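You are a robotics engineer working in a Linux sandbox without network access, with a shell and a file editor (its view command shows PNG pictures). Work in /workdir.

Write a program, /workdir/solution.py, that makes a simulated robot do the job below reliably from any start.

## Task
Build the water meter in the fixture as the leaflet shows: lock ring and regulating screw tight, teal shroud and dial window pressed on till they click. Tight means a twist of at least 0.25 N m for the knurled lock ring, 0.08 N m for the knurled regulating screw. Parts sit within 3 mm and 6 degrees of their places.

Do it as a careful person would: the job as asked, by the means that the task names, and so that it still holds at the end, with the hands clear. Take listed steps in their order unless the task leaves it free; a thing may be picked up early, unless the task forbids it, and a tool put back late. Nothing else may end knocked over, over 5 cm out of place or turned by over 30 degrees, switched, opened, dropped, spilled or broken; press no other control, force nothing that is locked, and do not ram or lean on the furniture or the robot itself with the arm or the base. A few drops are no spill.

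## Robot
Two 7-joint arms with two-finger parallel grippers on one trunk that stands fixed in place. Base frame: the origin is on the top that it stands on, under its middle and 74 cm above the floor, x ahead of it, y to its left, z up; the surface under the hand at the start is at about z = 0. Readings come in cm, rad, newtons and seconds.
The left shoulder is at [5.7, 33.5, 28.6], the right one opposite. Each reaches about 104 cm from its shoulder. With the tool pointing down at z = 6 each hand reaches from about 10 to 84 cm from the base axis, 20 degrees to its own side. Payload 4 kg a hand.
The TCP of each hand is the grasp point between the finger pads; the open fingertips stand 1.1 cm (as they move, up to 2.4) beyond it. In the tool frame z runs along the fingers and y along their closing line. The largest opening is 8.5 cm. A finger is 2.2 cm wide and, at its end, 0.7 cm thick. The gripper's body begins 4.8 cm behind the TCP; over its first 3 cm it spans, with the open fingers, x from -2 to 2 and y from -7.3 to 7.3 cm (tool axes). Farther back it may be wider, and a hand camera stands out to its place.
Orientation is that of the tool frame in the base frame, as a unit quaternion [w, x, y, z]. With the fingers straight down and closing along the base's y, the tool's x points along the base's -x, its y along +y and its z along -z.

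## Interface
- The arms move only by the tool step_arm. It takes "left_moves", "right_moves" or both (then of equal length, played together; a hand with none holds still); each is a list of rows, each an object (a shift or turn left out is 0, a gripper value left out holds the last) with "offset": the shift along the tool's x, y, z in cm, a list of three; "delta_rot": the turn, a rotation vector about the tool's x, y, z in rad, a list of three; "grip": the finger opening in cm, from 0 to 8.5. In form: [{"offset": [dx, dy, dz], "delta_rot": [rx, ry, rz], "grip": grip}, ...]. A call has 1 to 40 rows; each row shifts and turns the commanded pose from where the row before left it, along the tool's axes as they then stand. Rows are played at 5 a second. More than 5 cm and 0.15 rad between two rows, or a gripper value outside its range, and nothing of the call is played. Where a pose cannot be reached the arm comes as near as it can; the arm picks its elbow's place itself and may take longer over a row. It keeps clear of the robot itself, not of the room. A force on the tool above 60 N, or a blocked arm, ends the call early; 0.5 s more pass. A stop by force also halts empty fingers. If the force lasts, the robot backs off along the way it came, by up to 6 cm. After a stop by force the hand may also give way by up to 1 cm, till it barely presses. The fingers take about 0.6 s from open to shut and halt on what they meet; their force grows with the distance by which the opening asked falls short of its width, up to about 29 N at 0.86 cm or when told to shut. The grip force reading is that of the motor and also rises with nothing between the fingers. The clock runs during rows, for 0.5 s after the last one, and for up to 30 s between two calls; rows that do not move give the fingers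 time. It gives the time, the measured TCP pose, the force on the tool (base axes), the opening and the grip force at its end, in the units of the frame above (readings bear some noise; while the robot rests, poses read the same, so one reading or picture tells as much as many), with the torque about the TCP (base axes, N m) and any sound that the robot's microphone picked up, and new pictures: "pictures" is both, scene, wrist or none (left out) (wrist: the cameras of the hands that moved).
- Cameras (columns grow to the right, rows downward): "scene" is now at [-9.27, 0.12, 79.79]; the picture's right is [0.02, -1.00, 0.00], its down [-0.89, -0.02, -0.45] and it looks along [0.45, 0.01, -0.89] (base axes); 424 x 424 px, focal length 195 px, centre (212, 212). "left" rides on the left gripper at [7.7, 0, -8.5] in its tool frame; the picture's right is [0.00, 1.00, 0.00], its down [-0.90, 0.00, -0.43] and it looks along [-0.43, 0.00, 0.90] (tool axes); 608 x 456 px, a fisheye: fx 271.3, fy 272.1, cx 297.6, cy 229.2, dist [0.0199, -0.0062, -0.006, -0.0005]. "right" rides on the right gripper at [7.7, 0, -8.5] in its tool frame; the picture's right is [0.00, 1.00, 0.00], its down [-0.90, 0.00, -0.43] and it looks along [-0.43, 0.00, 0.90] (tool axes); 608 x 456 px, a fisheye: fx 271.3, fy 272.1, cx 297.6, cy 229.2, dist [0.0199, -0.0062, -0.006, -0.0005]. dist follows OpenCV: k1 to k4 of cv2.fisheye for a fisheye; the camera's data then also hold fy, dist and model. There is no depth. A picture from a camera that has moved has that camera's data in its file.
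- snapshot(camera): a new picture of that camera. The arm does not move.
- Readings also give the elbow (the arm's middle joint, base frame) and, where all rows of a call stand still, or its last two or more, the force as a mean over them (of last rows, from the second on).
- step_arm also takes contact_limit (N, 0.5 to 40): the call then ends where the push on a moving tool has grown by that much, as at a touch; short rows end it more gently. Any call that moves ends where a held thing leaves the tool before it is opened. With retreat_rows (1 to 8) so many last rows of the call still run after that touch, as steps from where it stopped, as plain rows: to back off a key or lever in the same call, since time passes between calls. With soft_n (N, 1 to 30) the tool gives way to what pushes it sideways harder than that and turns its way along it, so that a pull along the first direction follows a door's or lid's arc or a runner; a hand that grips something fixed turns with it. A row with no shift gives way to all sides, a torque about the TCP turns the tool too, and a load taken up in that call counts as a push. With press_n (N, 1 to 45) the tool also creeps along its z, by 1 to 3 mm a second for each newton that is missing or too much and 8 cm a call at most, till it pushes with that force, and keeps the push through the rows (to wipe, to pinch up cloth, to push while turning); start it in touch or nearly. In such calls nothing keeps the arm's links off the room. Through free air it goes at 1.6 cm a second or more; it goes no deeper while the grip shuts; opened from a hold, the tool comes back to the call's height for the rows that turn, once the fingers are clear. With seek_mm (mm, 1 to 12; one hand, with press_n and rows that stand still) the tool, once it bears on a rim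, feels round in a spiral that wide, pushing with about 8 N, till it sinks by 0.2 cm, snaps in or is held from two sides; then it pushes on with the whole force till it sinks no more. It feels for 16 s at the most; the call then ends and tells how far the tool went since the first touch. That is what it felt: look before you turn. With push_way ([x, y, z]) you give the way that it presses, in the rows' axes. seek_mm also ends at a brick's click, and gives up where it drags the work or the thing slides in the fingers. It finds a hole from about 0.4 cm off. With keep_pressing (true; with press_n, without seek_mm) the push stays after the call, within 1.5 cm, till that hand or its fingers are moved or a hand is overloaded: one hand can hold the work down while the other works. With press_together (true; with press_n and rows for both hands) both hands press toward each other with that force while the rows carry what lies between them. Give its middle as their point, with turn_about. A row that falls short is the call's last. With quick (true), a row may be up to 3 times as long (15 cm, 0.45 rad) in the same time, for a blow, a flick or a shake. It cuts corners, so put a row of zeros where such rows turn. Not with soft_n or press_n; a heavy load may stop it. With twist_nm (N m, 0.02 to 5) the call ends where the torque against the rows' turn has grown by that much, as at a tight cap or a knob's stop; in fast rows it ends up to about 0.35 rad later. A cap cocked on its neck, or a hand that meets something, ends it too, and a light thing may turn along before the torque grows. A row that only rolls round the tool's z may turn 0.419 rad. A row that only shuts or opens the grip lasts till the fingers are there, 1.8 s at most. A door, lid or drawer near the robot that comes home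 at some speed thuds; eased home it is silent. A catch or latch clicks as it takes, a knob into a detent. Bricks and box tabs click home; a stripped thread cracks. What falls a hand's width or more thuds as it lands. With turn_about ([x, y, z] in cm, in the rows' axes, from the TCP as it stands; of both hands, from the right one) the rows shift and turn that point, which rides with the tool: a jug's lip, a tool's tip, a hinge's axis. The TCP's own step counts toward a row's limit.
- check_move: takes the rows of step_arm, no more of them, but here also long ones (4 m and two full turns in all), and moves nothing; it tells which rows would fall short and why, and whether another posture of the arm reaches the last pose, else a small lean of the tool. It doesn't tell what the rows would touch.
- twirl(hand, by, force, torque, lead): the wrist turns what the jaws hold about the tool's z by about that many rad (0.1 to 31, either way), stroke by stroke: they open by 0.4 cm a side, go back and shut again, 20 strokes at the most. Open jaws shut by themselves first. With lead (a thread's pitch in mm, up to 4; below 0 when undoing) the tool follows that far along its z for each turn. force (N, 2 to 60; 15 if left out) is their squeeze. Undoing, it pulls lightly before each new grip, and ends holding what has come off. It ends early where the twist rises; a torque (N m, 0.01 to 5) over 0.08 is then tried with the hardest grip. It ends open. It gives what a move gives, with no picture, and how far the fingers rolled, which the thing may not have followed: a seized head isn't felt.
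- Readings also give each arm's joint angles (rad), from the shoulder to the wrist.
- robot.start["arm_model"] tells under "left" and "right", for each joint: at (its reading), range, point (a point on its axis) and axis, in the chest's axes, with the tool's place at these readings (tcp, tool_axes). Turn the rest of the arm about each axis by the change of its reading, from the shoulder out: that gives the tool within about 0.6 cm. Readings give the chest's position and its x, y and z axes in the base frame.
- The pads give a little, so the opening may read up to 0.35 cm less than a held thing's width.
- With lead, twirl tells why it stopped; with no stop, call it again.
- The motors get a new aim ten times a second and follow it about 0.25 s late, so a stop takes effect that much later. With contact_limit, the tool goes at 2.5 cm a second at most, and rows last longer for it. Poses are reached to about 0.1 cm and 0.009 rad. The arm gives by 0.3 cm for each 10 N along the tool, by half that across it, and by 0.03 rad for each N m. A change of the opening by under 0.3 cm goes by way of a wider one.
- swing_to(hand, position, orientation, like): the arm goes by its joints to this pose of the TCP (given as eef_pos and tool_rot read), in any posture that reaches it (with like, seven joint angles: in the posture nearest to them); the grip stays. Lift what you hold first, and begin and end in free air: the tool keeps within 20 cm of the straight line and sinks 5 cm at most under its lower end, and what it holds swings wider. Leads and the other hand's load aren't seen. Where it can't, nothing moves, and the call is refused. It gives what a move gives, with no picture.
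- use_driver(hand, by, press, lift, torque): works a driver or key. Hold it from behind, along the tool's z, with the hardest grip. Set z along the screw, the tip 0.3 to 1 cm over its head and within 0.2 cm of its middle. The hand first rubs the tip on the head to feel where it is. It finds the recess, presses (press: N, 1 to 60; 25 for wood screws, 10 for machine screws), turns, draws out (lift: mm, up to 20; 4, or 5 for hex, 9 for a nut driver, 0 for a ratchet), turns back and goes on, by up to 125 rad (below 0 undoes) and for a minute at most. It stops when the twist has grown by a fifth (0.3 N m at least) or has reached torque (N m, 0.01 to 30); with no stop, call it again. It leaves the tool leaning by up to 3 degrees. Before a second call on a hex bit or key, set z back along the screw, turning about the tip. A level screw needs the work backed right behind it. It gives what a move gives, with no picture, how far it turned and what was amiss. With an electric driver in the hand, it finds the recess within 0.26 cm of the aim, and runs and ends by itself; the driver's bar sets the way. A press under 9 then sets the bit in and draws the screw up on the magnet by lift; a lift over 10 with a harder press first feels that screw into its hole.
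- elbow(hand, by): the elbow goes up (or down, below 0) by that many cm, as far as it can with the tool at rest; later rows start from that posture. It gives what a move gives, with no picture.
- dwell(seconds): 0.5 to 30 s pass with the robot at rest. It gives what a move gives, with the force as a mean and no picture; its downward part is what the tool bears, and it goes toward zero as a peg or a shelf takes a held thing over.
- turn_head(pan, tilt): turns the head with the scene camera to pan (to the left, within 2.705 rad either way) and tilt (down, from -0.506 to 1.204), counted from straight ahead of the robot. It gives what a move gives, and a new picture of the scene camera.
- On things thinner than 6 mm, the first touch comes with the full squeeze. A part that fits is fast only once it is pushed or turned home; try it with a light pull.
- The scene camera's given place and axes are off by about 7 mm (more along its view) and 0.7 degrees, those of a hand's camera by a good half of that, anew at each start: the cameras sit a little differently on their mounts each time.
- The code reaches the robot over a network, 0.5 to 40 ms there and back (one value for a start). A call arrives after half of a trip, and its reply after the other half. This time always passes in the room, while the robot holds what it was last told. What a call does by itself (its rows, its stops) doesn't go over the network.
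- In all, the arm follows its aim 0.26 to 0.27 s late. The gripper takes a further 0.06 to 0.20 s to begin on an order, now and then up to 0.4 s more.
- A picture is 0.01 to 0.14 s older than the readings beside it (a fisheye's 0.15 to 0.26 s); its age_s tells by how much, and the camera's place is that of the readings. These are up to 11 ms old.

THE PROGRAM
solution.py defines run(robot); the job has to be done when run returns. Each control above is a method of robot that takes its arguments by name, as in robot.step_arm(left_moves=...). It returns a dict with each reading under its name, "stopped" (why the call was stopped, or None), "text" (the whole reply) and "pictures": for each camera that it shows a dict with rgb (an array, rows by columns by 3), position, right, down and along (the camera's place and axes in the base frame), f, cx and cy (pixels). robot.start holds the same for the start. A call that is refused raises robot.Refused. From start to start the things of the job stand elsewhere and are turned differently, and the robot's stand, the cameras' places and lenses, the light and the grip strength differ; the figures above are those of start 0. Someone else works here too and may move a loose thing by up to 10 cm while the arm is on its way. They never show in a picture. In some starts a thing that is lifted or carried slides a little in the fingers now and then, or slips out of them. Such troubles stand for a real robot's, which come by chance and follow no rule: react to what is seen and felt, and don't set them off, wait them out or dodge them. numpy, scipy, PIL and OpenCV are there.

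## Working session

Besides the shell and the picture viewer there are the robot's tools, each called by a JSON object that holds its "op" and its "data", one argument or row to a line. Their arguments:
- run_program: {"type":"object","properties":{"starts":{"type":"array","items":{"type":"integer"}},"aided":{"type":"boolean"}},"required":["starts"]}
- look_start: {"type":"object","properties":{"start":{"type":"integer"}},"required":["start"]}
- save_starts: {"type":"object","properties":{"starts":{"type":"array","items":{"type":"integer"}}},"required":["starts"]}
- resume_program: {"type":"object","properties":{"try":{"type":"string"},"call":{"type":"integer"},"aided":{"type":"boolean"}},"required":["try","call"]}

Start 0 reads:
time: 0.0
left_eef_pos: [47.51, 26.36, 34.8]
left_tool_rot: [0.0, 0.0, 1.0, 0.001]
left_force: [-0.1, 0.1, -0.1]
left_wrist_torque: [0.03, 0.01, -0.01]
left_width: 8.52
left_grasp_force: 0.0
left_joint angles: [-0.496, 0.414, -1.002, 1.4, 0.347, 1.513, 2.656]
left_elbow: [20.09, 41.48, 67.12]
right_eef_pos: [48.56, -24.44, 30.32]
right_tool_rot: [0.001, 0.0, 1.0, 0.0]
right_force: [-0.5, -0.8, 0.3]
right_wrist_torque: [0.01, 0.0, 0.02]
right_width: 8.54
right_grasp_force: 0.0
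right_joint angles: [-0.482, 0.517, -1.096, 1.475, 0.461, 1.428, 2.515]
right_elbow: [23.67, -43.12, 65.46]
chest position: [0.0, -0.01, 28.57]
chest axes: [[1.0, 0.0004, 0.0], [-0.0004, 1.0, 0.0], [0.0, 0.0, 1.0]]
head pan, tilt: [0.017, 1.1]
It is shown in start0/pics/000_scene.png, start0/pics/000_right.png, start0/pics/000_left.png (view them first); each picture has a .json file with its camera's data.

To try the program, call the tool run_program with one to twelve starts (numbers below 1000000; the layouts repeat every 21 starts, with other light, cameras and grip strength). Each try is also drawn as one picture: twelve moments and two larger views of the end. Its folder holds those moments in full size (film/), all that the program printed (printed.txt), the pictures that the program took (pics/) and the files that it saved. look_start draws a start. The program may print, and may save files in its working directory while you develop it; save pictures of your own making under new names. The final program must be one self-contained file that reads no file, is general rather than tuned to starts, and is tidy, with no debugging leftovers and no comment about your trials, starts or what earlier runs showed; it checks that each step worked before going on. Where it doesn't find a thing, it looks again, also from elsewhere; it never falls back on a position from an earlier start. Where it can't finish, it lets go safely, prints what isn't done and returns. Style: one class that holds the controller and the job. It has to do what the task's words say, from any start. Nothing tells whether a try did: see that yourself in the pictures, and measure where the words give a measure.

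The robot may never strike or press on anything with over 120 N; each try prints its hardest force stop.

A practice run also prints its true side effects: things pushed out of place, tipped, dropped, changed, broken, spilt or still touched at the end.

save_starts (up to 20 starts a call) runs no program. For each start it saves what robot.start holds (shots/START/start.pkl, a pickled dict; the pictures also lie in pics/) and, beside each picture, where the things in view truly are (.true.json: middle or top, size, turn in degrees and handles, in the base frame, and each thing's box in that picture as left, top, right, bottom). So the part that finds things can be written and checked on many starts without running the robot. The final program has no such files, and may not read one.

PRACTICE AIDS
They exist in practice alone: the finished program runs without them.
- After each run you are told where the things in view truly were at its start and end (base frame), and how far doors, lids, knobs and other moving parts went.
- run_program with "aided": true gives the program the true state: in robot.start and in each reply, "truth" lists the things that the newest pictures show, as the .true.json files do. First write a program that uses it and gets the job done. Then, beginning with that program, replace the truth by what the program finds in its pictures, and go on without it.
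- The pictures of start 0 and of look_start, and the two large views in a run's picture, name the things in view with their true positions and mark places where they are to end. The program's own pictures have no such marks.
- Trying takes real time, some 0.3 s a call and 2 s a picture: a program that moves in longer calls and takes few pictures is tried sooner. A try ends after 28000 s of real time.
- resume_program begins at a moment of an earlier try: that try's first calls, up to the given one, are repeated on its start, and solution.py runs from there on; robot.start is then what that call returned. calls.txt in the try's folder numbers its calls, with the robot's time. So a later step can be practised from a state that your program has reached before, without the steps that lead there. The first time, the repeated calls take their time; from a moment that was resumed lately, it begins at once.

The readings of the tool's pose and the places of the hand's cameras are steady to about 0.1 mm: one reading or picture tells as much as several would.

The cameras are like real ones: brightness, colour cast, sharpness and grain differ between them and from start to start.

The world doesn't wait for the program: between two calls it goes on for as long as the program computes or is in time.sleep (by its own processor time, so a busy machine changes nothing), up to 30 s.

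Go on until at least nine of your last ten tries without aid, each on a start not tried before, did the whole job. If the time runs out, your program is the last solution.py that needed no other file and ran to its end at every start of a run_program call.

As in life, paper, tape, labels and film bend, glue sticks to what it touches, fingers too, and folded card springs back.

```bash
cd /workdir; ls -laR . | head -50; cat start0/pics/*.json; nproc; free -g; python3 -c "import cv2, numpy, scipy; print(cv2.__version__, numpy.__version__, scipy.__version__)"
```

```text
.:
total 16
drwxr-xr-x  4 agent agent 4096 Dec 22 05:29 .
drwxr-xr-x 22 root  root  4096 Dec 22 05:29 ..
drwxr-xr-x  2 agent agent 4096 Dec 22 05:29 pics
drwxr-xr-x  3 agent agent 4096 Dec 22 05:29 start0

./pics:
total 8
drwxr-xr-x 2 agent agent 4096 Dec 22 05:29 .
drwxr-xr-x 4 agent agent 4096 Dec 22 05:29 ..

./start0:
total 12
drwxr-xr-x 3 agent agent 4096 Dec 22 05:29 .
drwxr-xr-x 4 agent agent 4096 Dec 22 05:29 ..
drwxr-xr-x 2 agent agent 4096 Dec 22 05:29 pics

./start0/pics:
total 984
drwxr-xr-x 2 agent agent   4096 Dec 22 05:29 .
drwxr-xr-x 3 agent agent   4096 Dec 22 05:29 ..
-rw-r--r-- 1 agent agent    268 Jan  1  1970 000_left.json
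-rw-r--r-- 1 agent agent 380629 Jan  1  1970 000_left.png
-rw-r--r-- 1 agent agent    272 Jan  1  1970 000_right.json
-rw-r--r-- 1 agent agent 346104 Jan  1  1970 000_right.png
-rw-r--r-- 1 agent agent    194 Jan  1  1970 000_scene.json
-rw-r--r-- 1 agent agent 255175 Jan  1  1970 000_scene.png
{"position": [39.84, 26.29, 43.34], "right": [-0.0006, 1.0, 0.0006], "down": [0.9029, 0.0002, 0.4298], "along": [0.4298, 0.0008, -0.9029], "f": 271.3, "cx": 297.6, "cy": 229.2, "fy": 272.1, "dist": [0.0199, -0.0062, -0.006, -0.0005], "model": "fisheye", "age_s": 0.19}{"position": [40.92, -24.35, 38.84], "right": [0.0007, 1.0, -0.0004], "down": [0.9021, -0.0004, 0.4315], "along": [0.4315, -0.0007, -0.9021], "f": 271.3, "cx": 297.6, "cy": 229.2, "fy": 272.1, "dist": [0.0199, -0.0062, -0.006, -0.0005], "model": "fisheye", "age_s": 0.222}{"position": [-9.27, 0.12, 79.79], "right": [0.0185, -0.9998, 0.0], "down": [-0.8905, -0.0165, -0.4547], "along": [0.4546, 0.0084, -0.8907], "f": 194.9, "cx": 212.0, "cy": 212.0, "age_s": 0.096}2
               total        used        free      shared  buff/cache   available
Mem:               3           0           3           0           0           3
Swap:              0           0           0
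4.12.0 2.3.5 1.16.1
```

View /workdir/start0/pics/000_scene.png

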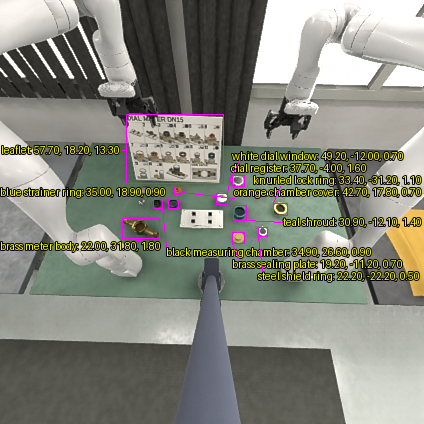

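View /workdir/start0/pics/000_right.png

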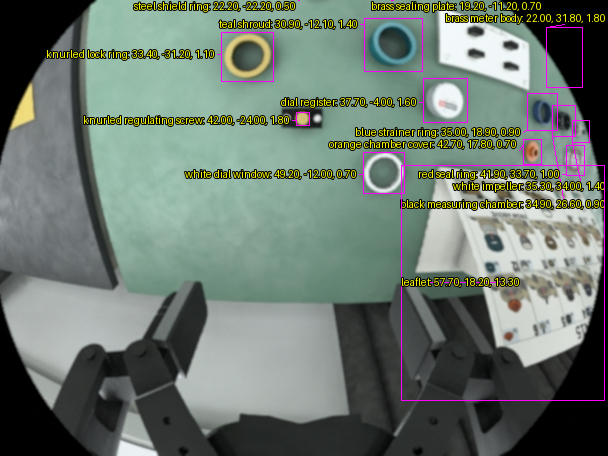

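View /workdir/start0/pics/000_left.png

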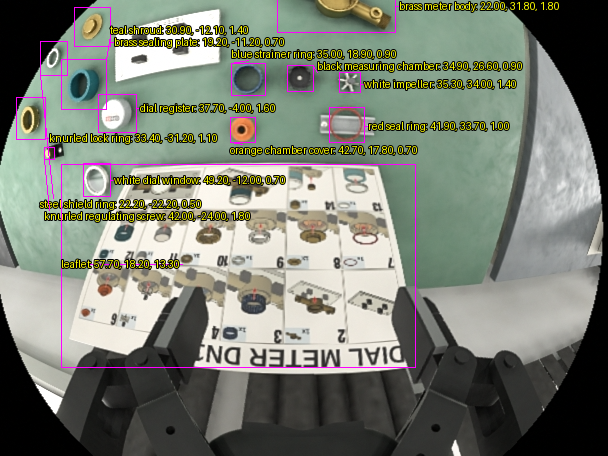

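{"op": "save_starts", "data": {
  "starts": [0,1,2,3,4,5,6,7,8,9,10,11,12,13,14,15,16,17,18,19]
}}

```text
shots/0: start.pkl, pics/000_scene.true.json, pics/000_right.true.json, pics/000_left.true.json
shots/1: start.pkl, pics/000_scene.true.json, pics/000_right.true.json, pics/000_left.true.json
shots/2: start.pkl, pics/000_scene.true.json, pics/000_right.true.json, pics/000_left.true.json
shots/3: start.pkl, pics/000_scene.true.json, pics/000_right.true.json, pics/000_left.true.json
shots/4: start.pkl, pics/000_scene.true.json, pics/000_right.true.json, pics/000_left.true.json
shots/5: start.pkl, pics/000_scene.true.json, pics/000_right.true.json, pics/000_left.true.json
shots/6: start.pkl, pics/000_scene.true.json, pics/000_right.true.json, pics/000_left.true.json
shots/7: start.pkl, pics/000_scene.true.json, pics/000_right.true.json, pics/000_left.true.json
shots/8: start.pkl, pics/000_scene.true.json, pics/000_right.true.json, pics/000_left.true.json
shots/9: start.pkl, pics/000_scene.true.json, pics/000_right.true.json, pics/000_left.true.json
shots/10: start.pkl, pics/000_scene.true.json, pics/000_right.true.json, pics/000_left.true.json
shots/11: start.pkl, pics/000_scene.true.json, pics/000_right.true.json, pics/000_left.true.json
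shots/12: start.pkl, pics/000_scene.true.json, pics/000_right.true.json, pics/000_left.true.json
shots/13: start.pkl, pics/000_scene.true.json, pics/000_right.true.json, pics/000_left.true.json
shots/14: start.pkl, pics/000_scene.true.json, pics/000_right.true.json, pics/000_left.true.json
shots/15: start.pkl, pics/000_scene.true.json, pics/000_right.true.json, pics/000_left.true.json
shots/16: start.pkl, pics/000_scene.true.json, pics/000_right.true.json, pics/000_left.true.json
shots/17: start.pkl, pics/000_scene.true.json, pics/000_right.true.json, pics/000_left.true.json
shots/18: start.pkl, pics/000_scene.true.json, pics/000_right.true.json, pics/000_left.true.json
shots/19: start.pkl, pics/000_scene.true.json, pics/000_right.true.json, pics/000_left.true.json
```

{"op": "save_starts", "data": {
  "starts": [20]
}}

```text
shots/20: start.pkl, pics/000_scene.true.json, pics/000_right.true.json, pics/000_left.true.json
```

```bash
cd /workdir; ls shots/0 shots/0/pics; cat shots/0/pics/000_scene.true.json; echo; python3 -c "
import pickle
s=pickle.load(open('shots/0/start.pkl','rb'))
for k,v in s.items():
    if k=='pictures':
        for c,p in v.items(): print(c,{a:(b.shape if a=='rgb' else b) for a,b in p.items()})
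    else: print(k,repr(v))
"
```

```text
shots/0:
pics
start.pkl

shots/0/pics:
000_left.json
000_left.png
000_left.true.json
000_right.json
000_right.png
000_right.true.json
000_scene.json
000_scene.png
000_scene.true.json
{"time_s": 0.0, "things": [{"name": "brass meter body", "centre": [22.0, 31.8, 1.8], "size": [17.0, 6.1, 3.6], "yaw": -113.0, "tilt": 0, "foot_top_z": [0.0, 3.6], "box": [122, 218, 159, 238]}, {"name": "blue strainer ring", "centre": [35.0, 18.9, 0.9], "size": [4.4, 4.4, 1.8], "yaw": -53.0, "tilt": 0, "foot_top_z": [0.0, 1.8], "box": [168, 199, 178, 208]}, {"name": "black measuring chamber", "centre": [34.9, 26.6, 0.9], "size": [3.8, 3.8, 1.8], "yaw": -83.0, "tilt": 0, "foot_top_z": [0.0, 1.8], "box": [153, 199, 162, 208]}, {"name": "white impeller", "centre": [35.3, 34.0, 1.4], "size": [3.0, 2.7, 2.8], "yaw": -101.0, "tilt": 0, "foot_top_z": [0.0, 2.8]}, {"name": "orange chamber cover", "centre": [42.7, 17.8, 0.7], "size": [3.8, 3.8, 1.4], "yaw": -93.0, "tilt": 0, "foot_top_z": [0.0, 1.5], "box": [174, 187, 181, 194]}, {"name": "red seal ring", "centre": [41.9, 33.7, 1.0], "size": [5.2, 5.2, 0.3], "yaw": -99.0, "tilt": 0, "foot_top_z": [0.8, 1.1]}, {"name": "brass sealing plate", "centre": [19.2, -11.2, 0.7], "size": [5.2, 5.2, 1.3], "yaw": -78.0, "tilt": 0, "foot_top_z": [0.0, 1.3], "box": [232, 232, 244, 243]}, {"name": "steel shield ring", "centre": [22.2, -22.2, 0.5], "size": [4.1, 4.1, 1.0], "yaw": -79.0, "tilt": 0, "foot_top_z": [0.0, 1.0], "box": [258, 227, 267, 236]}, {"name": "dial register", "centre": [37.7, -4.0, 1.6], "size": [5.1, 5.1, 3.2], "yaw": -96.0, "tilt": 0, "foot_top_z": [0.0, 3.2], "box": [216, 193, 227, 204]}, {"name": "knurled lock ring", "centre": [33.4, -31.2, 1.1], "size": [6.0, 6.0, 2.1], "yaw": -78.0, "tilt": 0, "foot_top_z":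 [0.0, 2.1], "box": [273, 203, 287, 215]}, {"name": "teal shroud", "centre": [30.9, -12.1, 1.4], "size": [6.0, 6.0, 2.8], "yaw": -93.0, "tilt": 0, "foot_top_z": [0.0, 2.8], "box": [233, 205, 246, 220]}, {"name": "white dial window", "centre": [49.2, -12.0, 0.7], "size": [5.8, 5.8, 1.3], "yaw": -64.0, "tilt": 0, "foot_top_z": [0.0, 1.3], "box": [232, 175, 244, 186]}, {"name": "knurled regulating screw", "centre": [42.0, -24.0, 1.8], "size": [1.7, 1.7, 1.7], "yaw": -90.0, "tilt": 0, "foot_top_z": [0.9, 2.6]}, {"name": "leaflet", "centre": [57.7, 18.2, 13.3], "size": [42.0, 19.3, 26.5], "yaw": -91.0, "tilt": 0, "foot_top_z": [0.0, 26.5], "box": [126, 114, 223, 183]}]}
stopped None
text 'time: 0.0\nleft_eef_pos: [47.51, 26.36, 34.8]\nleft_tool_rot: [0.0, 0.0, 1.0, 0.001]\nleft_force: [-0.1, 0.1, -0.1]\nleft_wrist_torque: [0.03, 0.01, -0.01]\nleft_width: 8.52\nleft_grasp_force: 0.0\nleft_joint angles: [-0.496, 0.414, -1.002, 1.4, 0.347, 1.513, 2.656]\nleft_elbow: [20.09, 41.48, 67.12]\nright_eef_pos: [48.56, -24.44, 30.32]\nright_tool_rot: [0.001, 0.0, 1.0, 0.0]\nright_force: [-0.5, -0.8, 0.3]\nright_wrist_torque: [0.01, 0.0, 0.02]\nright_width: 8.54\nright_grasp_force: 0.0\nright_joint angles: [-0.482, 0.517, -1.096, 1.475, 0.461, 1.428, 2.515]\nright_elbow: [23.67, -43.12, 65.46]\nchest position: [0.0, -0.01, 28.57]\nchest axes: [[1.0, 0.0004, 0.0], [-0.0004, 1.0, 0.0], [0.0, 0.0, 1.0]]\nhead pan, tilt: [0.017, 1.1]'
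time 0.0
left_eef_pos [47.51, 26.36, 34.8]
left_tool_rot [0.0, 0.0, 1.0, 0.001]
left_force [-0.1, 0.1, -0.1]
left_wrist_torque [0.03, 0.01, -0.01]
left_width 8.52
left_grasp_force 0.0
left_joint angles [-0.496, 0.414, -1.002, 1.4, 0.347, 1.513, 2.656]
left_elbow [20.09, 41.48, 67.12]
right_eef_pos [48.56, -24.44, 30.32]
right_tool_rot [0.001, 0.0, 1.0, 0.0]
right_force [-0.5, -0.8, 0.3]
right_wrist_torque [0.01, 0.0, 0.02]
right_width 8.54
right_grasp_force 0.0
right_joint angles [-0.482, 0.517, -1.096, 1.475, 0.461, 1.428, 2.515]
right_elbow [23.67, -43.12, 65.46]
chest position [0.0, -0.01, 28.57]
chest axes [[1.0, 0.0004, 0.0], [-0.0004, 1.0, 0.0], [0.0, 0.0, 1.0]]
head pan, tilt [0.017, 1.1]
scene {'position': array([-9.27,  0.12, 79.79]), 'right': array([ 0.0185, -0.9998,  0.    ]), 'down': array([-0.8905, -0.0165, -0.4547]), 'along': array([ 0.4546,  0.0084, -0.8907]), 'f': 194.9, 'cx': 212.0, 'cy': 212.0, 'age_s': 0.096, 'rgb': (424, 424, 3)}
right {'position': array([ 40.92, -24.35,  38.84]), 'right': array([ 7.e-04,  1.e+00, -4.e-04]), 'down': array([ 9.021e-01, -4.000e-04,  4.315e-01]), 'along': array([ 4.315e-01, -7.000e-04, -9.021e-01]), 'f': 271.3, 'cx': 297.6, 'cy': 229.2, 'fy': 272.1, 'dist': array([ 0.0199, -0.0062, -0.006 , -0.0005]), 'model': 'fisheye', 'age_s': 0.222, 'rgb': (456, 608, 3)}
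left {'position': array([39.84, 26.29, 43.34]), 'right': array([-6.e-04,  1.e+00,  6.e-04]), 'down': array([9.029e-01, 2.000e-04, 4.298e-01]), 'along': array([ 4.298e-01,  8.000e-04, -9.029e-01]), 'f': 271.3, 'cx': 297.6, 'cy': 229.2, 'fy': 272.1, 'dist': array([ 0.0199, -0.0062, -0.006 , -0.0005]), 'model': 'fisheye', 'age_s': 0.19, 'rgb': (456, 608, 3)}
arm_model {'left': {'at': [-0.4955, 0.41364, -1.00112, 1.39923, 0.34662, 1.51407, 2.65552], 'range': [[-3.05433, 3.05433], [-2.19911, 2.19911], [-3.05433, 3.05433], [0.03491, 2.53073], [-3.05433, 3.05433], [-2.04204, 2.04204], [-3.05433, 3.05433]], 'point': [[6.0, 33.0, -12.83], [5.74, 33.47, 0.0], [12.88, 38.05, 19.27], [20.05, 41.54, 38.75], [38.18, 31.29, 37.77], [47.53, 26.34, 37.16], [47.52, 26.34, 20.42]], 'axis': [[0.0, 0.0, -1.0], [-0.4754, 0.8798, 0.0], [0.3536, 0.1911, 0.9157], [0.4219, 0.8411, -0.3384], [0.883, -0.4659, -0.0573], [0.4667, 0.8844, 0.0008], [-0.0001, 0.001, -1.0]], 'slides': [False, False, False, False, False, False, False], 'tcp': [47.52, 26.35, 6.21], 'tool_axes': [[-1.0, -0.0005, 0.0001], [-0.0005, 1.0, 0.001], [-0.0001, 0.001, -1.0]]}, 'right': {'at': [-0.48171, 0.51732, -1.09659, 1.4748, 0.46147, 1.42733, 2.51519], 'range': [[-3.05433, 3.05433], [-2.19911, 2.19911], [-3.05433, 3.05433], [0.03491, 2.53073], [-3.05433, 3.05433], [-2.04204, 2.04204], [-3.05433, 3.05433]], 'point': [[6.0, -33.0, -12.83], [5.75, -33.48, 0.0], [14.67, -38.86, 18.29], [23.59, -43.19, 36.86], [40.01, -30.62, 34.19], [48.5, -24.47, 32.69], [48.53, -24.45, 15.95]], 'axis': [[0.0, 0.0, 1.0], [0.4633, 0.8862, 0.0], [-0.4382, 0.2291, -0.8692], [-0.4737, 0.7629, 0.4399], [-0.8024, -0.5798, 0.1414], [-0.5858, 0.8105, -0.001], [-0.0018, -0.0001, 1.0]], 'slides': [False, False, False, False, False, False, False], 'tcp': [48.55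, -24.45, 1.74], 'tool_axes': [[-1.0, 0.0006, -0.0018], [0.0006, 1.0, 0.0001], [0.0018, 0.0001, -1.0]]}}
```

```bash
cd /workdir; python3 -c "
import json,pickle
for s in range(21):
    th={}
    for c in ['scene','left','right']:
        for t in json.load(open(f'shots/{s}/pics/000_{c}.true.json'))['things']:
            th[t['name']]=t
    st=pickle.load(open(f'shots/{s}/start.pkl','rb'))
    print('==',s,st['left_eef_pos'],st['right_eef_pos'],st['chest position'],st['head pan, tilt'], st['left_tool_rot'],st['right_tool_rot'])
    for n,t in th.items(): print('   ',n,t['centre'],t['size'],t['yaw'],t['foot_top_z'])
" > layouts.txt; head -100 layouts.txt
python3 -c "
from PIL import Image
W=Image.new('RGB',(7*280,3*240))
for s in range(21):
    im=Image.open(f'shots/{s}/pics/000_scene.png').crop((72,70,352,310))
    W.paste(im,((s%7)*280,(s//7)*240))
W.save('pics/all_scene.png')
"
```

```text
== 0 [47.51, 26.36, 34.8] [48.56, -24.44, 30.32] [0.0, -0.01, 28.57] [0.017, 1.1] [0.0, 0.0, 1.0, 0.001] [0.001, 0.0, 1.0, 0.0]
    brass meter body [22.0, 31.8, 1.8] [17.0, 6.1, 3.6] -113.0 [0.0, 3.6]
    blue strainer ring [35.0, 18.9, 0.9] [4.4, 4.4, 1.8] -53.0 [0.0, 1.8]
    black measuring chamber [34.9, 26.6, 0.9] [3.8, 3.8, 1.8] -83.0 [0.0, 1.8]
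    white impeller [35.3, 34.0, 1.4] [3.0, 2.7, 2.8] -101.0 [0.0, 2.8]
    orange chamber cover [42.7, 17.8, 0.7] [3.8, 3.8, 1.4] -93.0 [0.0, 1.5]
    red seal ring [41.9, 33.7, 1.0] [5.2, 5.2, 0.3] -99.0 [0.8, 1.1]
    brass sealing plate [19.2, -11.2, 0.7] [5.2, 5.2, 1.3] -78.0 [0.0, 1.3]
    steel shield ring [22.2, -22.2, 0.5] [4.1, 4.1, 1.0] -79.0 [0.0, 1.0]
    dial register [37.7, -4.0, 1.6] [5.1, 5.1, 3.2] -96.0 [0.0, 3.2]
    knurled lock ring [33.4, -31.2, 1.1] [6.0, 6.0, 2.1] -78.0 [0.0, 2.1]
    teal shroud [30.9, -12.1, 1.4] [6.0, 6.0, 2.8] -93.0 [0.0, 2.8]
    white dial window [49.2, -12.0, 0.7] [5.8, 5.8, 1.3] -64.0 [0.0, 1.3]
    knurled regulating screw [42.0, -24.0, 1.8] [1.7, 1.7, 1.7] -90.0 [0.9, 2.6]
    leaflet [57.7, 18.2, 13.3] [42.0, 19.3, 26.5] -91.0 [0.0, 26.5]
== 1 [49.08, 23.36, 30.84] [43.04, -16.2, 29.01] [0.0, -0.01, 28.58] [0.093, 1.201] [0.0, -0.001, 1.0, 0.0] [0.0, 0.0, 1.0, 0.0]
    brass meter body [19.3, 30.9, 1.8] [17.0, 6.1, 3.6] -68.0 [0.0, 3.6]
    blue strainer ring [36.6, 19.6, 0.9] [4.4, 4.4, 1.8] -113.0 [0.0, 1.8]
    black measuring chamber [30.0, 26.1, 0.9] [3.8, 3.8, 1.8] -100.0 [0.0, 1.8]
    white impeller [35.9, 28.3, 1.4] [3.0, 2.7, 2.8] -100.0 [0.0, 2.8]
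    orange chamber cover [43.5, 24.1, 0.7] [3.8, 3.8, 1.4] -66.0 [0.0, 1.5]
    red seal ring [42.5, 34.5, 1.0] [5.2, 5.2, 0.3] -111.0 [0.8, 1.1]
    brass sealing plate [25.2, -11.9, 0.7] [5.2, 5.2, 1.3] -68.0 [0.0, 1.3]
    steel shield ring [16.4, -20.5, 0.5] [4.1, 4.1, 1.0] -81.0 [0.0, 1.0]
    dial register [37.2, -4.1, 1.6] [5.1, 5.1, 3.2] -116.0 [0.0, 3.2]
    knurled lock ring [30.4, -32.3, 1.1] [6.0, 6.0, 2.1] -57.0 [0.0, 2.1]
    teal shroud [25.1, -21.0, 1.4] [6.0, 6.0, 2.8] -81.0 [0.0, 2.8]
    white dial window [43.1, -16.5, 0.7] [5.8, 5.8, 1.3] -90.0 [0.0, 1.3]
    knurled regulating screw [42.0, -24.0, 1.8] [1.7, 1.7, 1.7] -90.0 [0.9, 2.6]
    leaflet [58.5, -3.3, 13.3] [42.0, 19.3, 26.5] -93.0 [0.0, 26.5]
== 2 [44.34, 12.18, 27.71] [47.22, -26.92, 24.67] [-0.0, -0.0, 28.59] [-0.072, 1.201] [0.0, 0.0, 1.0, 0.0] [0.0, 0.0, 1.0, 0.0]
    brass meter body [19.3, 25.0, 1.8] [17.0, 6.1, 3.6] -103.0 [0.0, 3.6]
    blue strainer ring [28.3, 14.6, 0.9] [4.4, 4.4, 1.8] -87.0 [0.0, 1.8]
    black measuring chamber [29.7, 22.1, 0.9] [3.8, 3.8, 1.8] -94.0 [0.0, 1.8]
    white impeller [28.8, 30.9, 1.4] [3.0, 2.7, 2.8] -69.0 [0.0, 2.8]
    orange chamber cover [35.1, 10.7, 0.7] [3.8, 3.8, 1.4] -76.0 [0.0, 1.5]
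    red seal ring [38.8, 28.9, 0.8] [5.2, 5.2, 0.3] -90.0 [0.0, 1.7]
    brass sealing plate [12.6, -11.6, 0.7] [5.2, 5.2, 1.3] -115.0 [0.0, 1.3]
    steel shield ring [19.6, -21.7, 0.5] [4.1, 4.1, 1.0] -82.0 [0.0, 1.0]
    dial register [34.1, -6.6, 1.6] [5.1, 5.1, 3.2] -126.0 [0.0, 3.2]
    knurled lock ring [8.1, -20.9, 1.1] [6.0, 6.0, 2.1] -97.0 [0.0, 2.1]
    teal shroud [25.2, -29.2, 1.4] [6.0, 6.0, 2.8] -94.0 [0.0, 2.8]
    white dial window [28.4, -16.1, 0.7] [5.8, 5.8, 1.3] -63.0 [0.0, 1.3]
    knurled regulating screw [37.0, -29.0, 1.8] [1.7, 1.7, 1.7] -90.0 [0.9, 2.6]
    leaflet [52.0, 2.9, 13.3] [42.0, 19.3, 26.5] -90.0 [0.0, 26.5]
== 3 [43.22, 15.66, 30.67] [44.13, -12.9, 30.18] [0.0, 0.02, 28.56] [0.126, 1.157] [0.0, -0.001, 1.0, 0.0] [0.0, 0.0, 1.0, 0.0]
    brass meter body [21.9, 27.8, 1.8] [17.0, 6.1, 3.6] -58.0 [0.0, 3.6]
    blue strainer ring [45.4, 8.3, 0.9] [4.4, 4.4, 1.8] -74.0 [0.0, 1.8]
    black measuring chamber [33.5, 26.8, 0.9] [3.8, 3.8, 1.8] -95.0 [0.0, 1.8]
    white impeller [45.6, 27.7, 1.4] [3.0, 2.7, 2.8] -111.0 [0.0, 2.8]
    orange chamber cover [43.8, 19.4, 0.7] [3.8, 3.8, 1.4] -67.0 [0.0, 1.5]
    red seal ring [41.3, 38.0, 0.6] [5.2, 5.2, 0.3] -86.0 [-0.2, 1.4]
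    brass sealing plate [15.1, -1.9, 0.7] [5.2, 5.2, 1.3] -99.0 [0.0, 1.3]
    steel shield ring [16.0, -19.4, 0.5] [4.1, 4.1, 1.0] -83.0 [0.0, 1.0]
    dial register [36.6, -5.1, 1.6] [5.1, 5.1, 3.2] -93.0 [0.0, 3.2]
    knurled lock ring [25.2, -31.5, 1.1] [6.0, 6.0, 2.1] -54.0 [0.0, 2.1]
    teal shroud [31.9, -19.7, 1.4] [6.0, 6.0, 2.8] -51.0 [0.0, 2.8]
    white dial window [44.4, -5.8, 0.7] [5.8, 5.8, 1.3] -103.0 [0.0, 1.3]
    knurled regulating screw [42.0, -24.0, 1.8] [1.7, 1.7, 1.7] -90.0 [0.9, 2.6]
    leaflet [61.1, 1.3, 13.3] [42.0, 19.3, 26.5] -93.0 [0.0, 26.5]
== 4 [41.99, 18.71, 28.71] [40.74, -21.38, 34.4] [-0.01, 0.0, 28.58] [0.176, 1.176] [0.0, 0.0, 1.0, 0.0] [0.0, 0.0, 1.0, 0.0]
    brass meter body [22.4, 29.1, 1.8] [17.0, 6.1, 3.6] -53.0 [0.0, 3.6]
    blue strainer ring [35.4, 15.7, 0.9] [4.4, 4.4, 1.8] -75.0 [0.0, 1.8]
    black measuring chamber [35.4, 28.6, 0.9] [3.8, 3.8, 1.8] -112.0 [0.0, 1.8]
    white impeller [42.2, 24.5, 1.4] [3.0, 2.7, 2.8] -103.0 [0.0, 2.8]
    orange chamber cover [42.1, 11.7, 0.7] [3.8, 3.8, 1.4] -81.0 [0.0, 1.5]
    red seal ring [41.8, 38.6, 0.6] [5.2, 5.2, 0.3] -96.0 [-0.1, 1.3]
    brass sealing plate [23.4, -10.6, 0.7] [5.2, 5.2, 1.3] -114.0 [0.0, 1.3]
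    steel shield ring [16.0, -13.9, 0.5] [4.1, 4.1, 1.0] -96.0 [0.0, 1.0]
    dial register [31.9, -12.0, 1.6] [5.1, 5.1, 3.2] -83.0 [0.0, 3.2]
    knurled lock ring [29.8, -29.1, 1.1] [6.0, 6.0, 2.1] -116.0 [0.0, 2.1]
    teal shroud [32.6, -20.1, 1.4] [6.0, 6.0, 2.8] -83.0 [0.0, 2.8]
    white dial window [39.8, -10.6, 0.7] [5.8, 5.8, 1.3] -83.0 [0.0, 1.3]
    knurled regulating screw [42.0, -24.0, 1.8] [1.7, 1.7, 1.7] -90.0 [0.9, 2.6]
    leaflet [59.1, 5.4, 13.3] [42.0, 19.3, 26.5] -99.0 [0.0, 26.5]
== 5 [54.31, 2.09, 27.97] [42.15, -34.33, 27.32] [-0.01, 0.0, 28.55] [-0.12, 1.201] [0.0, -0.001, 1.0, 0.0] [0.001, 0.0, 1.0, 0.0]
    brass meter body [10.3, 10.4, 1.8] [17.0, 6.1, 3.6] -84.0 [0.0, 3.6]
    blue strainer ring [33.6, 7.3, 0.9] [4.4, 4.4, 1.8] -65.0 [0.0, 1.8]
    black measuring chamber [18.6, 10.0, 0.9] [3.8, 3.8, 1.8] -117.0 [0.0, 1.8]
    white impeller [23.0, 30.5, 1.4] [3.0, 2.7, 2.8] -52.0 [0.0, 2.8]
    orange chamber cover [27.7, 17.8, 0.7] [3.8, 3.8, 1.4] -85.0 [0.0, 1.5]
    red seal ring [37.8, 28.8, 0.6] [5.2, 5.2, 0.3] -103.0 [-0.1, 1.4]
    brass sealing plate [7.4, -8.2, 0.7] [5.2, 5.2, 1.3] -78.0 [0.0, 1.3]
    steel shield ring [13.2, -24.6, 0.5] [4.1, 4.1, 1.0] -59.0 [0.0, 1.0]
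    dial register [22.6, -19.4, 1.6] [5.1, 5.1, 3.2] -100.0 [0.0, 3.2]
    knurled lock ring [26.7, -40.3, 1.1] [6.0, 6.0, 2.1] -100.0 [0.0, 2.1]
    teal shroud [32.5, -25.2, 1.4] [6.0, 6.0, 2.8] -91.0 [0.0, 2.8]
    white dial window [32.9, -14.5, 0.7] [5.8, 5.8, 1.3] -118.0 [0.0, 1.3]
    knurled regulating screw [37.0, -34.0, 1.8] [1.7, 1.7, 1.7] -90.0 [0.9, 2.6]
    leaflet [55.9, 0.0, 13.3] [42.0, 19.3, 26.5] -87.0 [0.0, 26.5]
== 6 [44.04, 13.26, 33.29] [48.02, -25.46, 27.62] [0.01, 0.02, 28.59] [0.082, 1.121] [0.0, 0.0, 1.0, 0.0] [0.0, 0.0, 1.0, 0.0]
    brass meter body [9.7, 17.7, 1.8] [17.0, 6.1, 3.6] -66.0 [0.0, 3.6]
    blue strainer ring [28.3, 19.3, 0.9] [4.4, 4.4, 1.8] -81.0 [0.0, 1.8]
    black measuring chamber [24.1, 27.1, 0.9] [3.8, 3.8, 1.8] -58.0 [0.0, 1.8]
    white impeller [27.9, 38.4, 1.4] [3.0, 2.7, 2.8] -96.0 [0.0, 2.8]
    orange chamber cover [36.3, 19.4, 0.7] [3.8, 3.8, 1.4] -81.0 [0.0, 1.5]
    red seal ring [36.4, 37.6, 0.6] [5.2, 5.2, 0.3] -111.0 [-0.2, 1.5]
    brass sealing plate [20.5, -12.8, 0.7] [5.2, 5.2, 1.3] -88.0 [0.0, 1.3]
    steel shield ring [13.0, -11.9, 0.5] [4.1, 4.1, 1.0] -105.0 [0.0, 1.0]
    dial register [32.4, -0.5, 1.6] [5.1, 5.1, 3.2] -82.0 [0.0, 3.2]
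```

View /workdir/pics/all_scene.png

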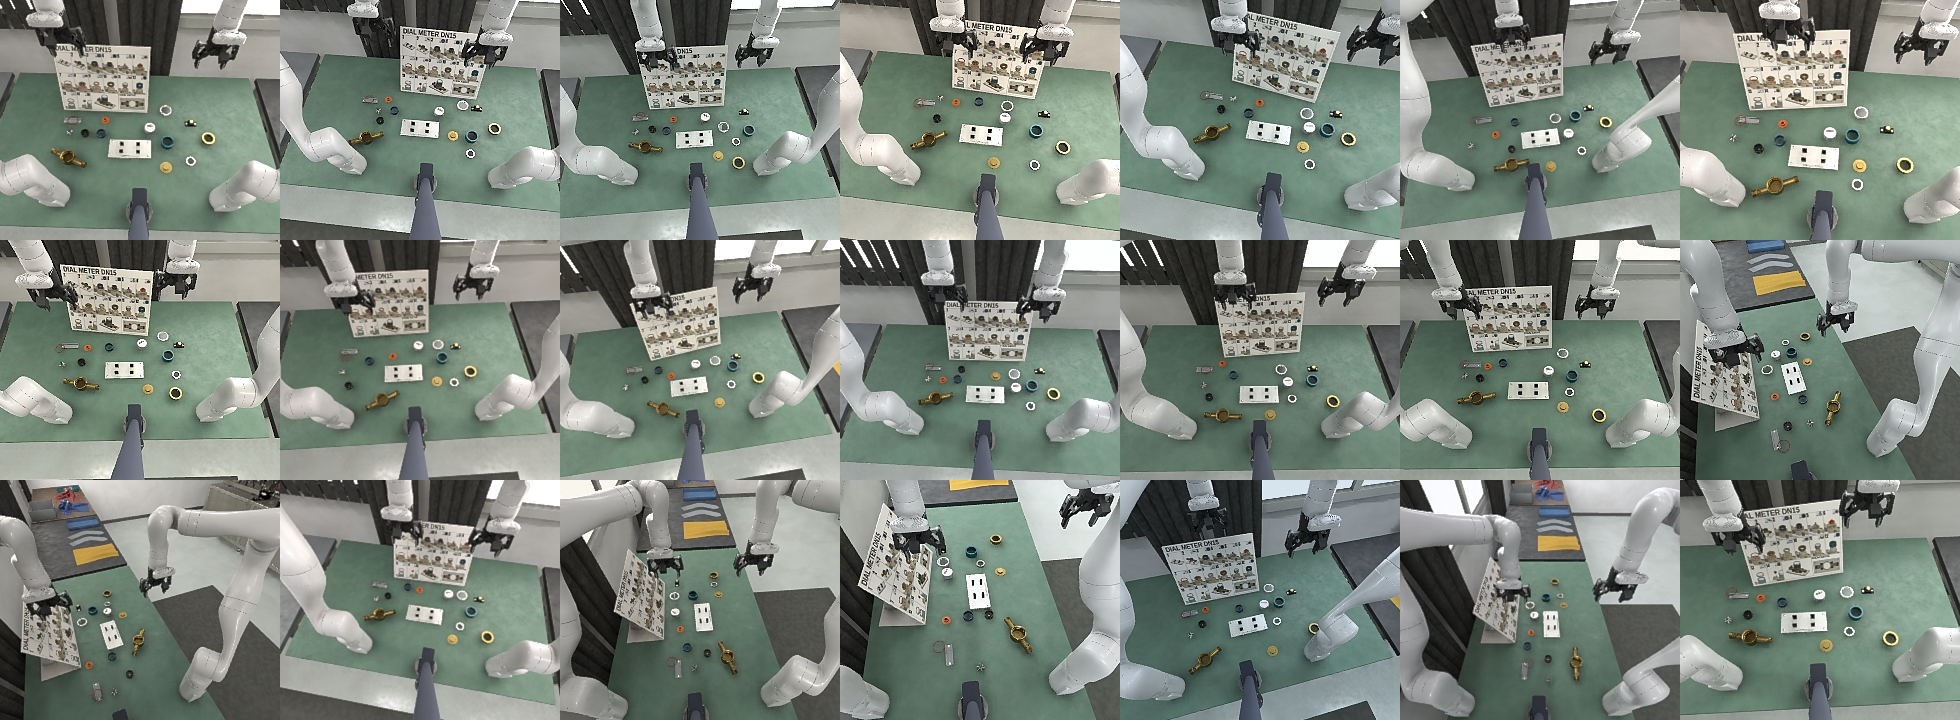

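```bash
cd /workdir; python3 -c "
import json,pickle
for s in range(21):
    th={}
    for c in ['scene','left','right']:
        for t in json.load(open(f'shots/{s}/pics/000_{c}.true.json'))['things']:
            th[t['name']]=t
    st=pickle.load(open(f'shots/{s}/start.pkl','rb'))
    print('==',s,st['left_eef_pos'],st['right_eef_pos'],st['head pan, tilt'], st['left_tool_rot'],st['right_tool_rot'])
    if s>=6: print('   ',' | '.join(f\"{n.split()[-2][:4]+n.split()[-1][:4] if ' ' in n else n} {t['centre'][0]:.0f},{t['centre'][1]:.0f},{t['yaw']:.0f}\" for n,t in th.items()))
"; grep "red seal" layouts.txt
```

```text
== 0 [47.51, 26.36, 34.8] [48.56, -24.44, 30.32] [0.017, 1.1] [0.0, 0.0, 1.0, 0.001] [0.001, 0.0, 1.0, 0.0]
== 1 [49.08, 23.36, 30.84] [43.04, -16.2, 29.01] [0.093, 1.201] [0.0, -0.001, 1.0, 0.0] [0.0, 0.0, 1.0, 0.0]
== 2 [44.34, 12.18, 27.71] [47.22, -26.92, 24.67] [-0.072, 1.201] [0.0, 0.0, 1.0, 0.0] [0.0, 0.0, 1.0, 0.0]
== 3 [43.22, 15.66, 30.67] [44.13, -12.9, 30.18] [0.126, 1.157] [0.0, -0.001, 1.0, 0.0] [0.0, 0.0, 1.0, 0.0]
== 4 [41.99, 18.71, 28.71] [40.74, -21.38, 34.4] [0.176, 1.176] [0.0, 0.0, 1.0, 0.0] [0.0, 0.0, 1.0, 0.0]
== 5 [54.31, 2.09, 27.97] [42.15, -34.33, 27.32] [-0.12, 1.201] [0.0, -0.001, 1.0, 0.0] [0.001, 0.0, 1.0, 0.0]
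== 6 [44.04, 13.26, 33.29] [48.02, -25.46, 27.62] [0.082, 1.121] [0.0, 0.0, 1.0, 0.0] [0.0, 0.0, 1.0, 0.0]
    metebody 10,18,-66 | straring 28,19,-81 | meascham 24,27,-58 | whitimpe 28,38,-96 | chamcove 36,19,-81 | sealring 36,38,-111 | sealplat 20,-13,-88 | shiering 13,-12,-105 | dialregi 32,-0,-82 | lockring 22,-30,-88 | tealshro 32,-10,-82 | dialwind 44,-13,-79 | reguscre 37,-24,-90 | leaflet 54,15,-82
== 7 [37.96, 25.95, 31.16] [43.67, -14.4, 31.31] [-0.031, 1.201] [0.0, 0.0, 1.0, 0.0] [0.0, 0.0, 1.0, 0.0]
    metebody 20,25,-102 | straring 41,13,-68 | meascham 32,27,-54 | whitimpe 31,36,-120 | chamcove 41,24,-62 | sealring 41,39,-71 | sealplat 17,-6,-76 | shiering 25,-21,-71 | dialregi 42,-4,-57 | lockring 15,-19,-66 | tealshro 35,-17,-117 | dialwind 48,-16,-111 | reguscre 42,-24,-90 | leaflet 60,12,-96
== 8 [41.47, 19.86, 28.27] [48.33, -24.85, 27.64] [-0.063, 1.189] [0.0, -0.001, 1.0, 0.0] [0.0, 0.0, 1.0, 0.0]
    metebody 14,15,-65 | straring 36,23,-62 | meascham 22,32,-125 | whitimpe 30,36,-53 | chamcove 38,10,-67 | sealring 39,36,-74 | sealplat 22,-12,-76 | shiering 21,-20,-109 | dialregi 42,-3,-113 | lockring 26,-29,-119 | tealshro 35,-16,-72 | dialwind 44,-14,-99 | reguscre 42,-24,-90 | leaflet 62,11,-89
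== 9 [45.08, 9.07, 29.0] [45.47, -29.76, 31.56] [-0.143, 1.159] [0.0, -0.001, 1.0, 0.0] [0.0, 0.0, 1.0, 0.0]
    metebody 12,14,-121 | straring 34,16,-78 | meascham 30,23,-104 | whitimpe 27,33,-122 | chamcove 30,9,-76 | sealring 36,31,-76 | sealplat 12,-14,-84 | shiering 20,-22,-87 | dialregi 34,-5,-112 | lockring 22,-38,-112 | tealshro 31,-25,-101 | dialwind 36,-17,-107 | reguscre 37,-29,-90 | leaflet 54,0,-82
== 10 [43.53, 14.76, 34.61] [42.49, -17.61, 31.17] [0.03, 1.129] [0.0, 0.0, 1.0, 0.0] [0.0, 0.0, 1.0, 0.0]
    metebody 19,24,-73 | straring 30,15,-91 | meascham 36,13,-91 | whitimpe 30,31,-77 | chamcove 30,23,-104 | sealring 38,31,-90 | sealplat 33,-5,-120 | shiering 17,-22,-60 | dialregi 26,-15,-85 | lockring 24,-34,-90 | tealshro 28,-24,-77 | dialwind 35,-15,-89 | reguscre 37,-29,-90 | leaflet 53,-0,-90
== 11 [45.21, 8.34, 33.26] [46.28, -28.5, 34.33] [-0.002, 1.108] [0.0, 0.0, 1.0, 0.0] [0.001, 0.0, 1.0, 0.0]
    metebody 12,17,-94 | straring 33,13,-70 | meascham 21,24,-112 | whitimpe 28,28,-63 | chamcove 40,20,-73 | sealring 37,28,-89 | sealplat 12,-5,-101 | shiering 20,-16,-93 | dialregi 28,-14,-87 | lockring 18,-36,-117 | tealshro 29,-27,-89 | dialwind 36,-12,-77 | reguscre 37,-29,-90 | leaflet 56,-1,-85
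== 12 [49.22, 29.74, 25.61] [49.84, -21.74, 25.49] [-0.019, 1.094] [0.001, -0.001, 1.0, 0.0] [0.001, 0.0, 1.0, 0.0]
    metebody 23,29,-79 | straring 43,18,-68 | meascham 34,29,-116 | whitimpe 36,36,-103 | chamcove 41,26,-103 | sealring 43,38,-110 | sealplat 19,-11,-92 | shiering 26,-15,-78 | dialregi 37,-5,-100 | lockring 15,-26,-102 | tealshro 35,-16,-90 | dialwind 49,-13,-72 | reguscre 42,-24,-90 | leaflet 61,14,-86
== 13 [36.72, 8.07, 33.45] [47.06, -27.21, 27.79] [-0.314, 0.976] [0.0, 0.0, 1.0, 0.0] [0.001, 0.001, 1.0, 0.0]
    metebody 27,-21,-38 | straring 36,-9,-21 | meascham 25,1,-2 | whitimpe 23,-9,21 | chamcove 42,4,-16 | sealring 17,4,6 | sealplat 58,-17,4 | shiering 76,-9,1 | dialregi 66,-2,9 | lockring 76,-21,-15 | tealshro 66,-11,10 | dialwind 59,4,-10 | reguscre 79,7,0 | leaflet 54,22,0
== 14 [44.38, 11.96, 32.06] [44.59, -31.09, 28.99] [-0.375, 0.89] [0.0, 0.001, 1.0, -0.001] [0.0, 0.001, 1.0, 0.0]
    metebody 39,-20,-39 | straring 36,-4,11 | meascham 23,-10,-24 | whitimpe 18,-0,-11 | chamcove 35,8,7 | sealring 20,8,-28 | sealplat 62,-18,22 | shiering 75,-12,-13 | dialregi 67,-10,-29 | lockring 84,-14,17 | tealshro 72,-1,-8 | dialwind 65,7,1 | reguscre 79,7,0 | leaflet 57,22,1
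== 15 [42.94, 16.42, 32.68] [43.42, -15.13, 32.29] [0.176, 1.176] [0.0, 0.0, 1.0, 0.0] [0.0, 0.0, 1.0, 0.0]
    metebody 23,28,-66 | straring 43,17,-120 | meascham 35,27,-76 | whitimpe 32,34,-92 | chamcove 42,10,-112 | sealring 42,38,-97 | sealplat 16,-11,-78 | shiering 24,-14,-108 | dialregi 41,-6,-73 | lockring 20,-28,-103 | tealshro 33,-20,-89 | dialwind 43,-14,-89 | reguscre 42,-24,-90 | leaflet 59,6,-89
== 16 [53.73, 8.25, 28.56] [47.52, -26.4, 32.34] [-0.093, 0.984] [0.0, 0.0, 1.0, 0.0] [0.001, 0.001, 1.0, 0.0]
    metebody 24,-17,16 | straring 32,2,-26 | meascham 28,-7,19 | whitimpe 21,-1,17 | chamcove 43,6,-9 | sealring 25,10,-14 | sealplat 67,-19,-13 | shiering 75,-17,-17 | dialregi 53,8,40 | lockring 83,-18,-4 | tealshro 66,-3,9 | dialwind 67,9,27 | reguscre 79,7,0 | leaflet 58,24,1
== 17 [44.73, 10.67, 29.31] [48.4, -40.44, 33.54] [-0.122, 1.065] [0.0, 0.0, 1.0, 0.0] [0.001, 0.0, 1.0, 0.0]
    metebody 26,-21,22 | straring 37,-2,-28 | meascham 37,-11,10 | whitimpe 14,-4,12 | chamcove 36,7,5 | sealring 25,11,-9 | sealplat 60,-20,10 | shiering 66,-11,11 | dialregi 60,6,-29 | lockring 82,-21,6 | tealshro 74,-7,5 | dialwind 69,7,-2 | reguscre 79,7,0 | leaflet 57,24,-5
== 18 [54.32, 1.23, 34.22] [35.13, -29.64, 35.47] [-0.26, 1.124] [0.0, 0.0, 1.0, 0.0] [0.0, 0.0, 1.0, 0.0]
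    metebody 14,18,-61 | straring 38,-3,-112 | meascham 34,18,-107 | whitimpe 29,24,-125 | chamcove 42,15,-95 | sealring 42,26,-83 | sealplat 11,-14,-74 | shiering 26,-20,-66 | dialregi 37,-16,-110 | lockring 17,-38,-109 | tealshro 37,-25,-91 | dialwind 48,-22,-103 | reguscre 42,-34,-90 | leaflet 57,4,-91
== 19 [44.68, 10.83, 25.66] [36.93, -27.45, 34.6] [0.01, 0.925] [0.0, 0.0, 1.0, 0.0] [0.001, 0.001, 1.0, 0.0]
    metebody 25,-19,-5 | straring 35,6,-3 | meascham 27,-5,-3 | whitimpe 17,-5,-8 | chamcove 44,4,29 | sealring 25,5,31 | sealplat 66,-17,6 | shiering 74,-15,5 | dialregi 55,3,3 | lockring 87,-12,26 | tealshro 71,-5,8 | dialwind 65,6,-5 | reguscre 79,7,0 | leaflet 58,23,0
== 20 [40.51, 21.68, 28.81] [43.37, -15.29, 35.51] [-0.037, 1.141] [0.0, 0.0, 1.0, 0.0] [0.0, 0.0, 1.0, 0.0]
    metebody 21,26,-100 | straring 37,14,-96 | meascham 32,29,-97 | whitimpe 30,37,-110 | chamcove 40,24,-87 | sealring 44,38,-97 | sealplat 17,-4,-93 | shiering 22,-14,-86 | dialregi 39,-2,-68 | lockring 18,-30,-68 | tealshro 30,-17,-126 | dialwind 41,-14,-91 | reguscre 42,-24,-90 | leaflet 59,8,-82
    red seal ring [41.9, 33.7, 1.0] [5.2, 5.2, 0.3] -99.0 [0.8, 1.1]
    red seal ring [42.5, 34.5, 1.0] [5.2, 5.2, 0.3] -111.0 [0.8, 1.1]
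    red seal ring [38.8, 28.9, 0.8] [5.2, 5.2, 0.3] -90.0 [0.0, 1.7]
    red seal ring [41.3, 38.0, 0.6] [5.2, 5.2, 0.3] -86.0 [-0.2, 1.4]
    red seal ring [41.8, 38.6, 0.6] [5.2, 5.2, 0.3] -96.0 [-0.1, 1.3]
    red seal ring [37.8, 28.8, 0.6] [5.2, 5.2, 0.3] -103.0 [-0.1, 1.4]
    red seal ring [36.4, 37.6, 0.6] [5.2, 5.2, 0.3] -111.0 [-0.2, 1.5]
    red seal ring [40.6, 39.1, 0.6] [5.2, 5.2, 0.3] -71.0 [-0.1, 1.2]
    red seal ring [39.1, 36.0, 0.6] [5.2, 5.2, 0.3] -74.0 [-0.1, 1.4]
    red seal ring [36.1, 30.8, 1.0] [5.2, 5.2, 0.3] -76.0 [0.8, 1.1]
    red seal ring [37.9, 31.4, 0.8] [5.2, 5.2, 0.3] -90.0 [-0.3, 1.8]
    red seal ring [36.6, 28.0, 1.0] [5.2, 5.2, 0.3] -89.0 [0.8, 1.1]
    red seal ring [42.8, 38.2, 0.6] [5.2, 5.2, 0.3] -110.0 [-0.1, 1.4]
    red seal ring [17.3, 4.4, 0.6] [5.2, 5.2, 0.3] 6.0 [-0.2, 1.3]
    red seal ring [19.6, 7.5, 1.0] [5.2, 5.2, 0.3] -28.0 [0.8, 1.1]
    red seal ring [41.6, 38.3, 0.6] [5.2, 5.2, 0.3] -97.0 [-0.1, 1.4]
    red seal ring [24.7, 10.2, 0.6] [5.2, 5.2, 0.3] -14.0 [-0.1, 1.2]
    red seal ring [24.7, 10.8, 0.6] [5.2, 5.2, 0.3] -9.0 [-0.1, 1.2]
    red seal ring [42.1, 25.6, 1.0] [5.2, 5.2, 0.3] -83.0 [0.8, 1.1]
    red seal ring [25.1, 5.2, 0.6] [5.2, 5.2, 0.3] 31.0 [-0.2, 1.3]
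    red seal ring [44.4, 37.6, 0.6] [5.2, 5.2, 0.3] -97.0 [-0.2, 1.3]
```

```bash
mkdir -p /workdir/dev; cd /workdir; cat > dev/base.py <<'EOF'
import numpy as np, cv2, pickle
from scipy.spatial.transform import Rotation as Rot

def down(yaw=0.0, pitch=0.0):
    return Rot.from_euler('z', yaw).as_matrix() @ Rot.from_euler('y', -pitch).as_matrix() @ np.diag([-1.0, 1.0, -1.0])

class Dev:
    def __init__(self, robot):
        self.r = robot
        self.last = robot.start
        self.n = 0
    def pose(self, hand):
        q = self.last[hand + '_tool_rot']
        return np.array(self.last[hand + '_eef_pos'], float), Rot.from_quat([q[1], q[2], q[3], q[0]]).as_matrix()
    def rows(self, p0, R0, p1, R1, step=4.5, turn=0.14, grip=None):
        rv = Rot.from_matrix(R0.T @ R1).as_rotvec()
        n = int(max(1, np.ceil(np.linalg.norm(p1 - p0) / step), np.ceil(np.linalg.norm(rv) / turn)))
        out = []
        R = R0
        for i in range(n):
            row = {'offset': (R.T @ (p1 - p0) / n).tolist(), 'delta_rot': (rv / n).tolist()}
            if grip is not None: row['grip'] = grip
            out.append(row)
            R = R @ Rot.from_rotvec(rv / n).as_matrix()
        return out
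    def step(self, hand, rows, **kw):
        self.last = self.r.step_arm(**{hand + '_moves': rows}, **kw)
        return self.last
    def move(self, hand, p, R=None, step=4.5, grip=None, **kw):
        p0, R0 = self.pose(hand)
        R = R0 if R is None else R
        rows = self.rows(p0, R0, np.array(p, float), R, step, grip=grip)
        while rows:
            self.step(hand, rows[:40], **kw); rows = rows[40:]
            if self.last['stopped']: break
        p1, R1 = self.pose(hand)
        print('move', hand, np.round(p, 2), 'err', np.round(p1 - p, 2), np.round(Rot.from_matrix(R1 @ R.T).as_rotvec(), 3), 'F', self.last[hand+'_force'], 'w', self.last[hand+'_width'], 't', self.last['time'], self.last['stopped'])
    def snap(self, cam, tag=''):
        r = self.r.snapshot(camera=cam)
        pic = r['pictures'][cam]
        self.n += 1
        pickle.dump({'pic': pic, 'truth': r.get('truth'), 'read': {k: v for k, v in self.last.items() if k != 'pictures'}}, open(f'snap_{self.n:03d}_{tag}.pkl', 'wb'))
        return pic
EOF
cat > dev/t1.py <<'EOF'
def run(robot):
    d = Dev(robot)
    print(robot.start.get('truth'))
    R = down(0, np.radians(37))
    cam = np.array([7.7, 0, -8.5])
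    nrm = np.array([-0.89, 0, 0.45]); up = np.array([0.45, 0, 0.89])
    d.move('left', [35, 26, 36], down())
    for s in (22, 14.5, 7):
        for y in ((32, 23, 14, 5) if s != 14.5 else (5, 14, 23, 32)):
            c = np.array([48.2, y, 0]) + up * s + nrm * 15.5
            d.move('left', c - R @ cam, R)
            d.snap('left', f'leaf_{s}_{y}')
    print(d.last['text'])
EOF
cat dev/base.py dev/t1.py > solution.py
```

```text
(no output)
```

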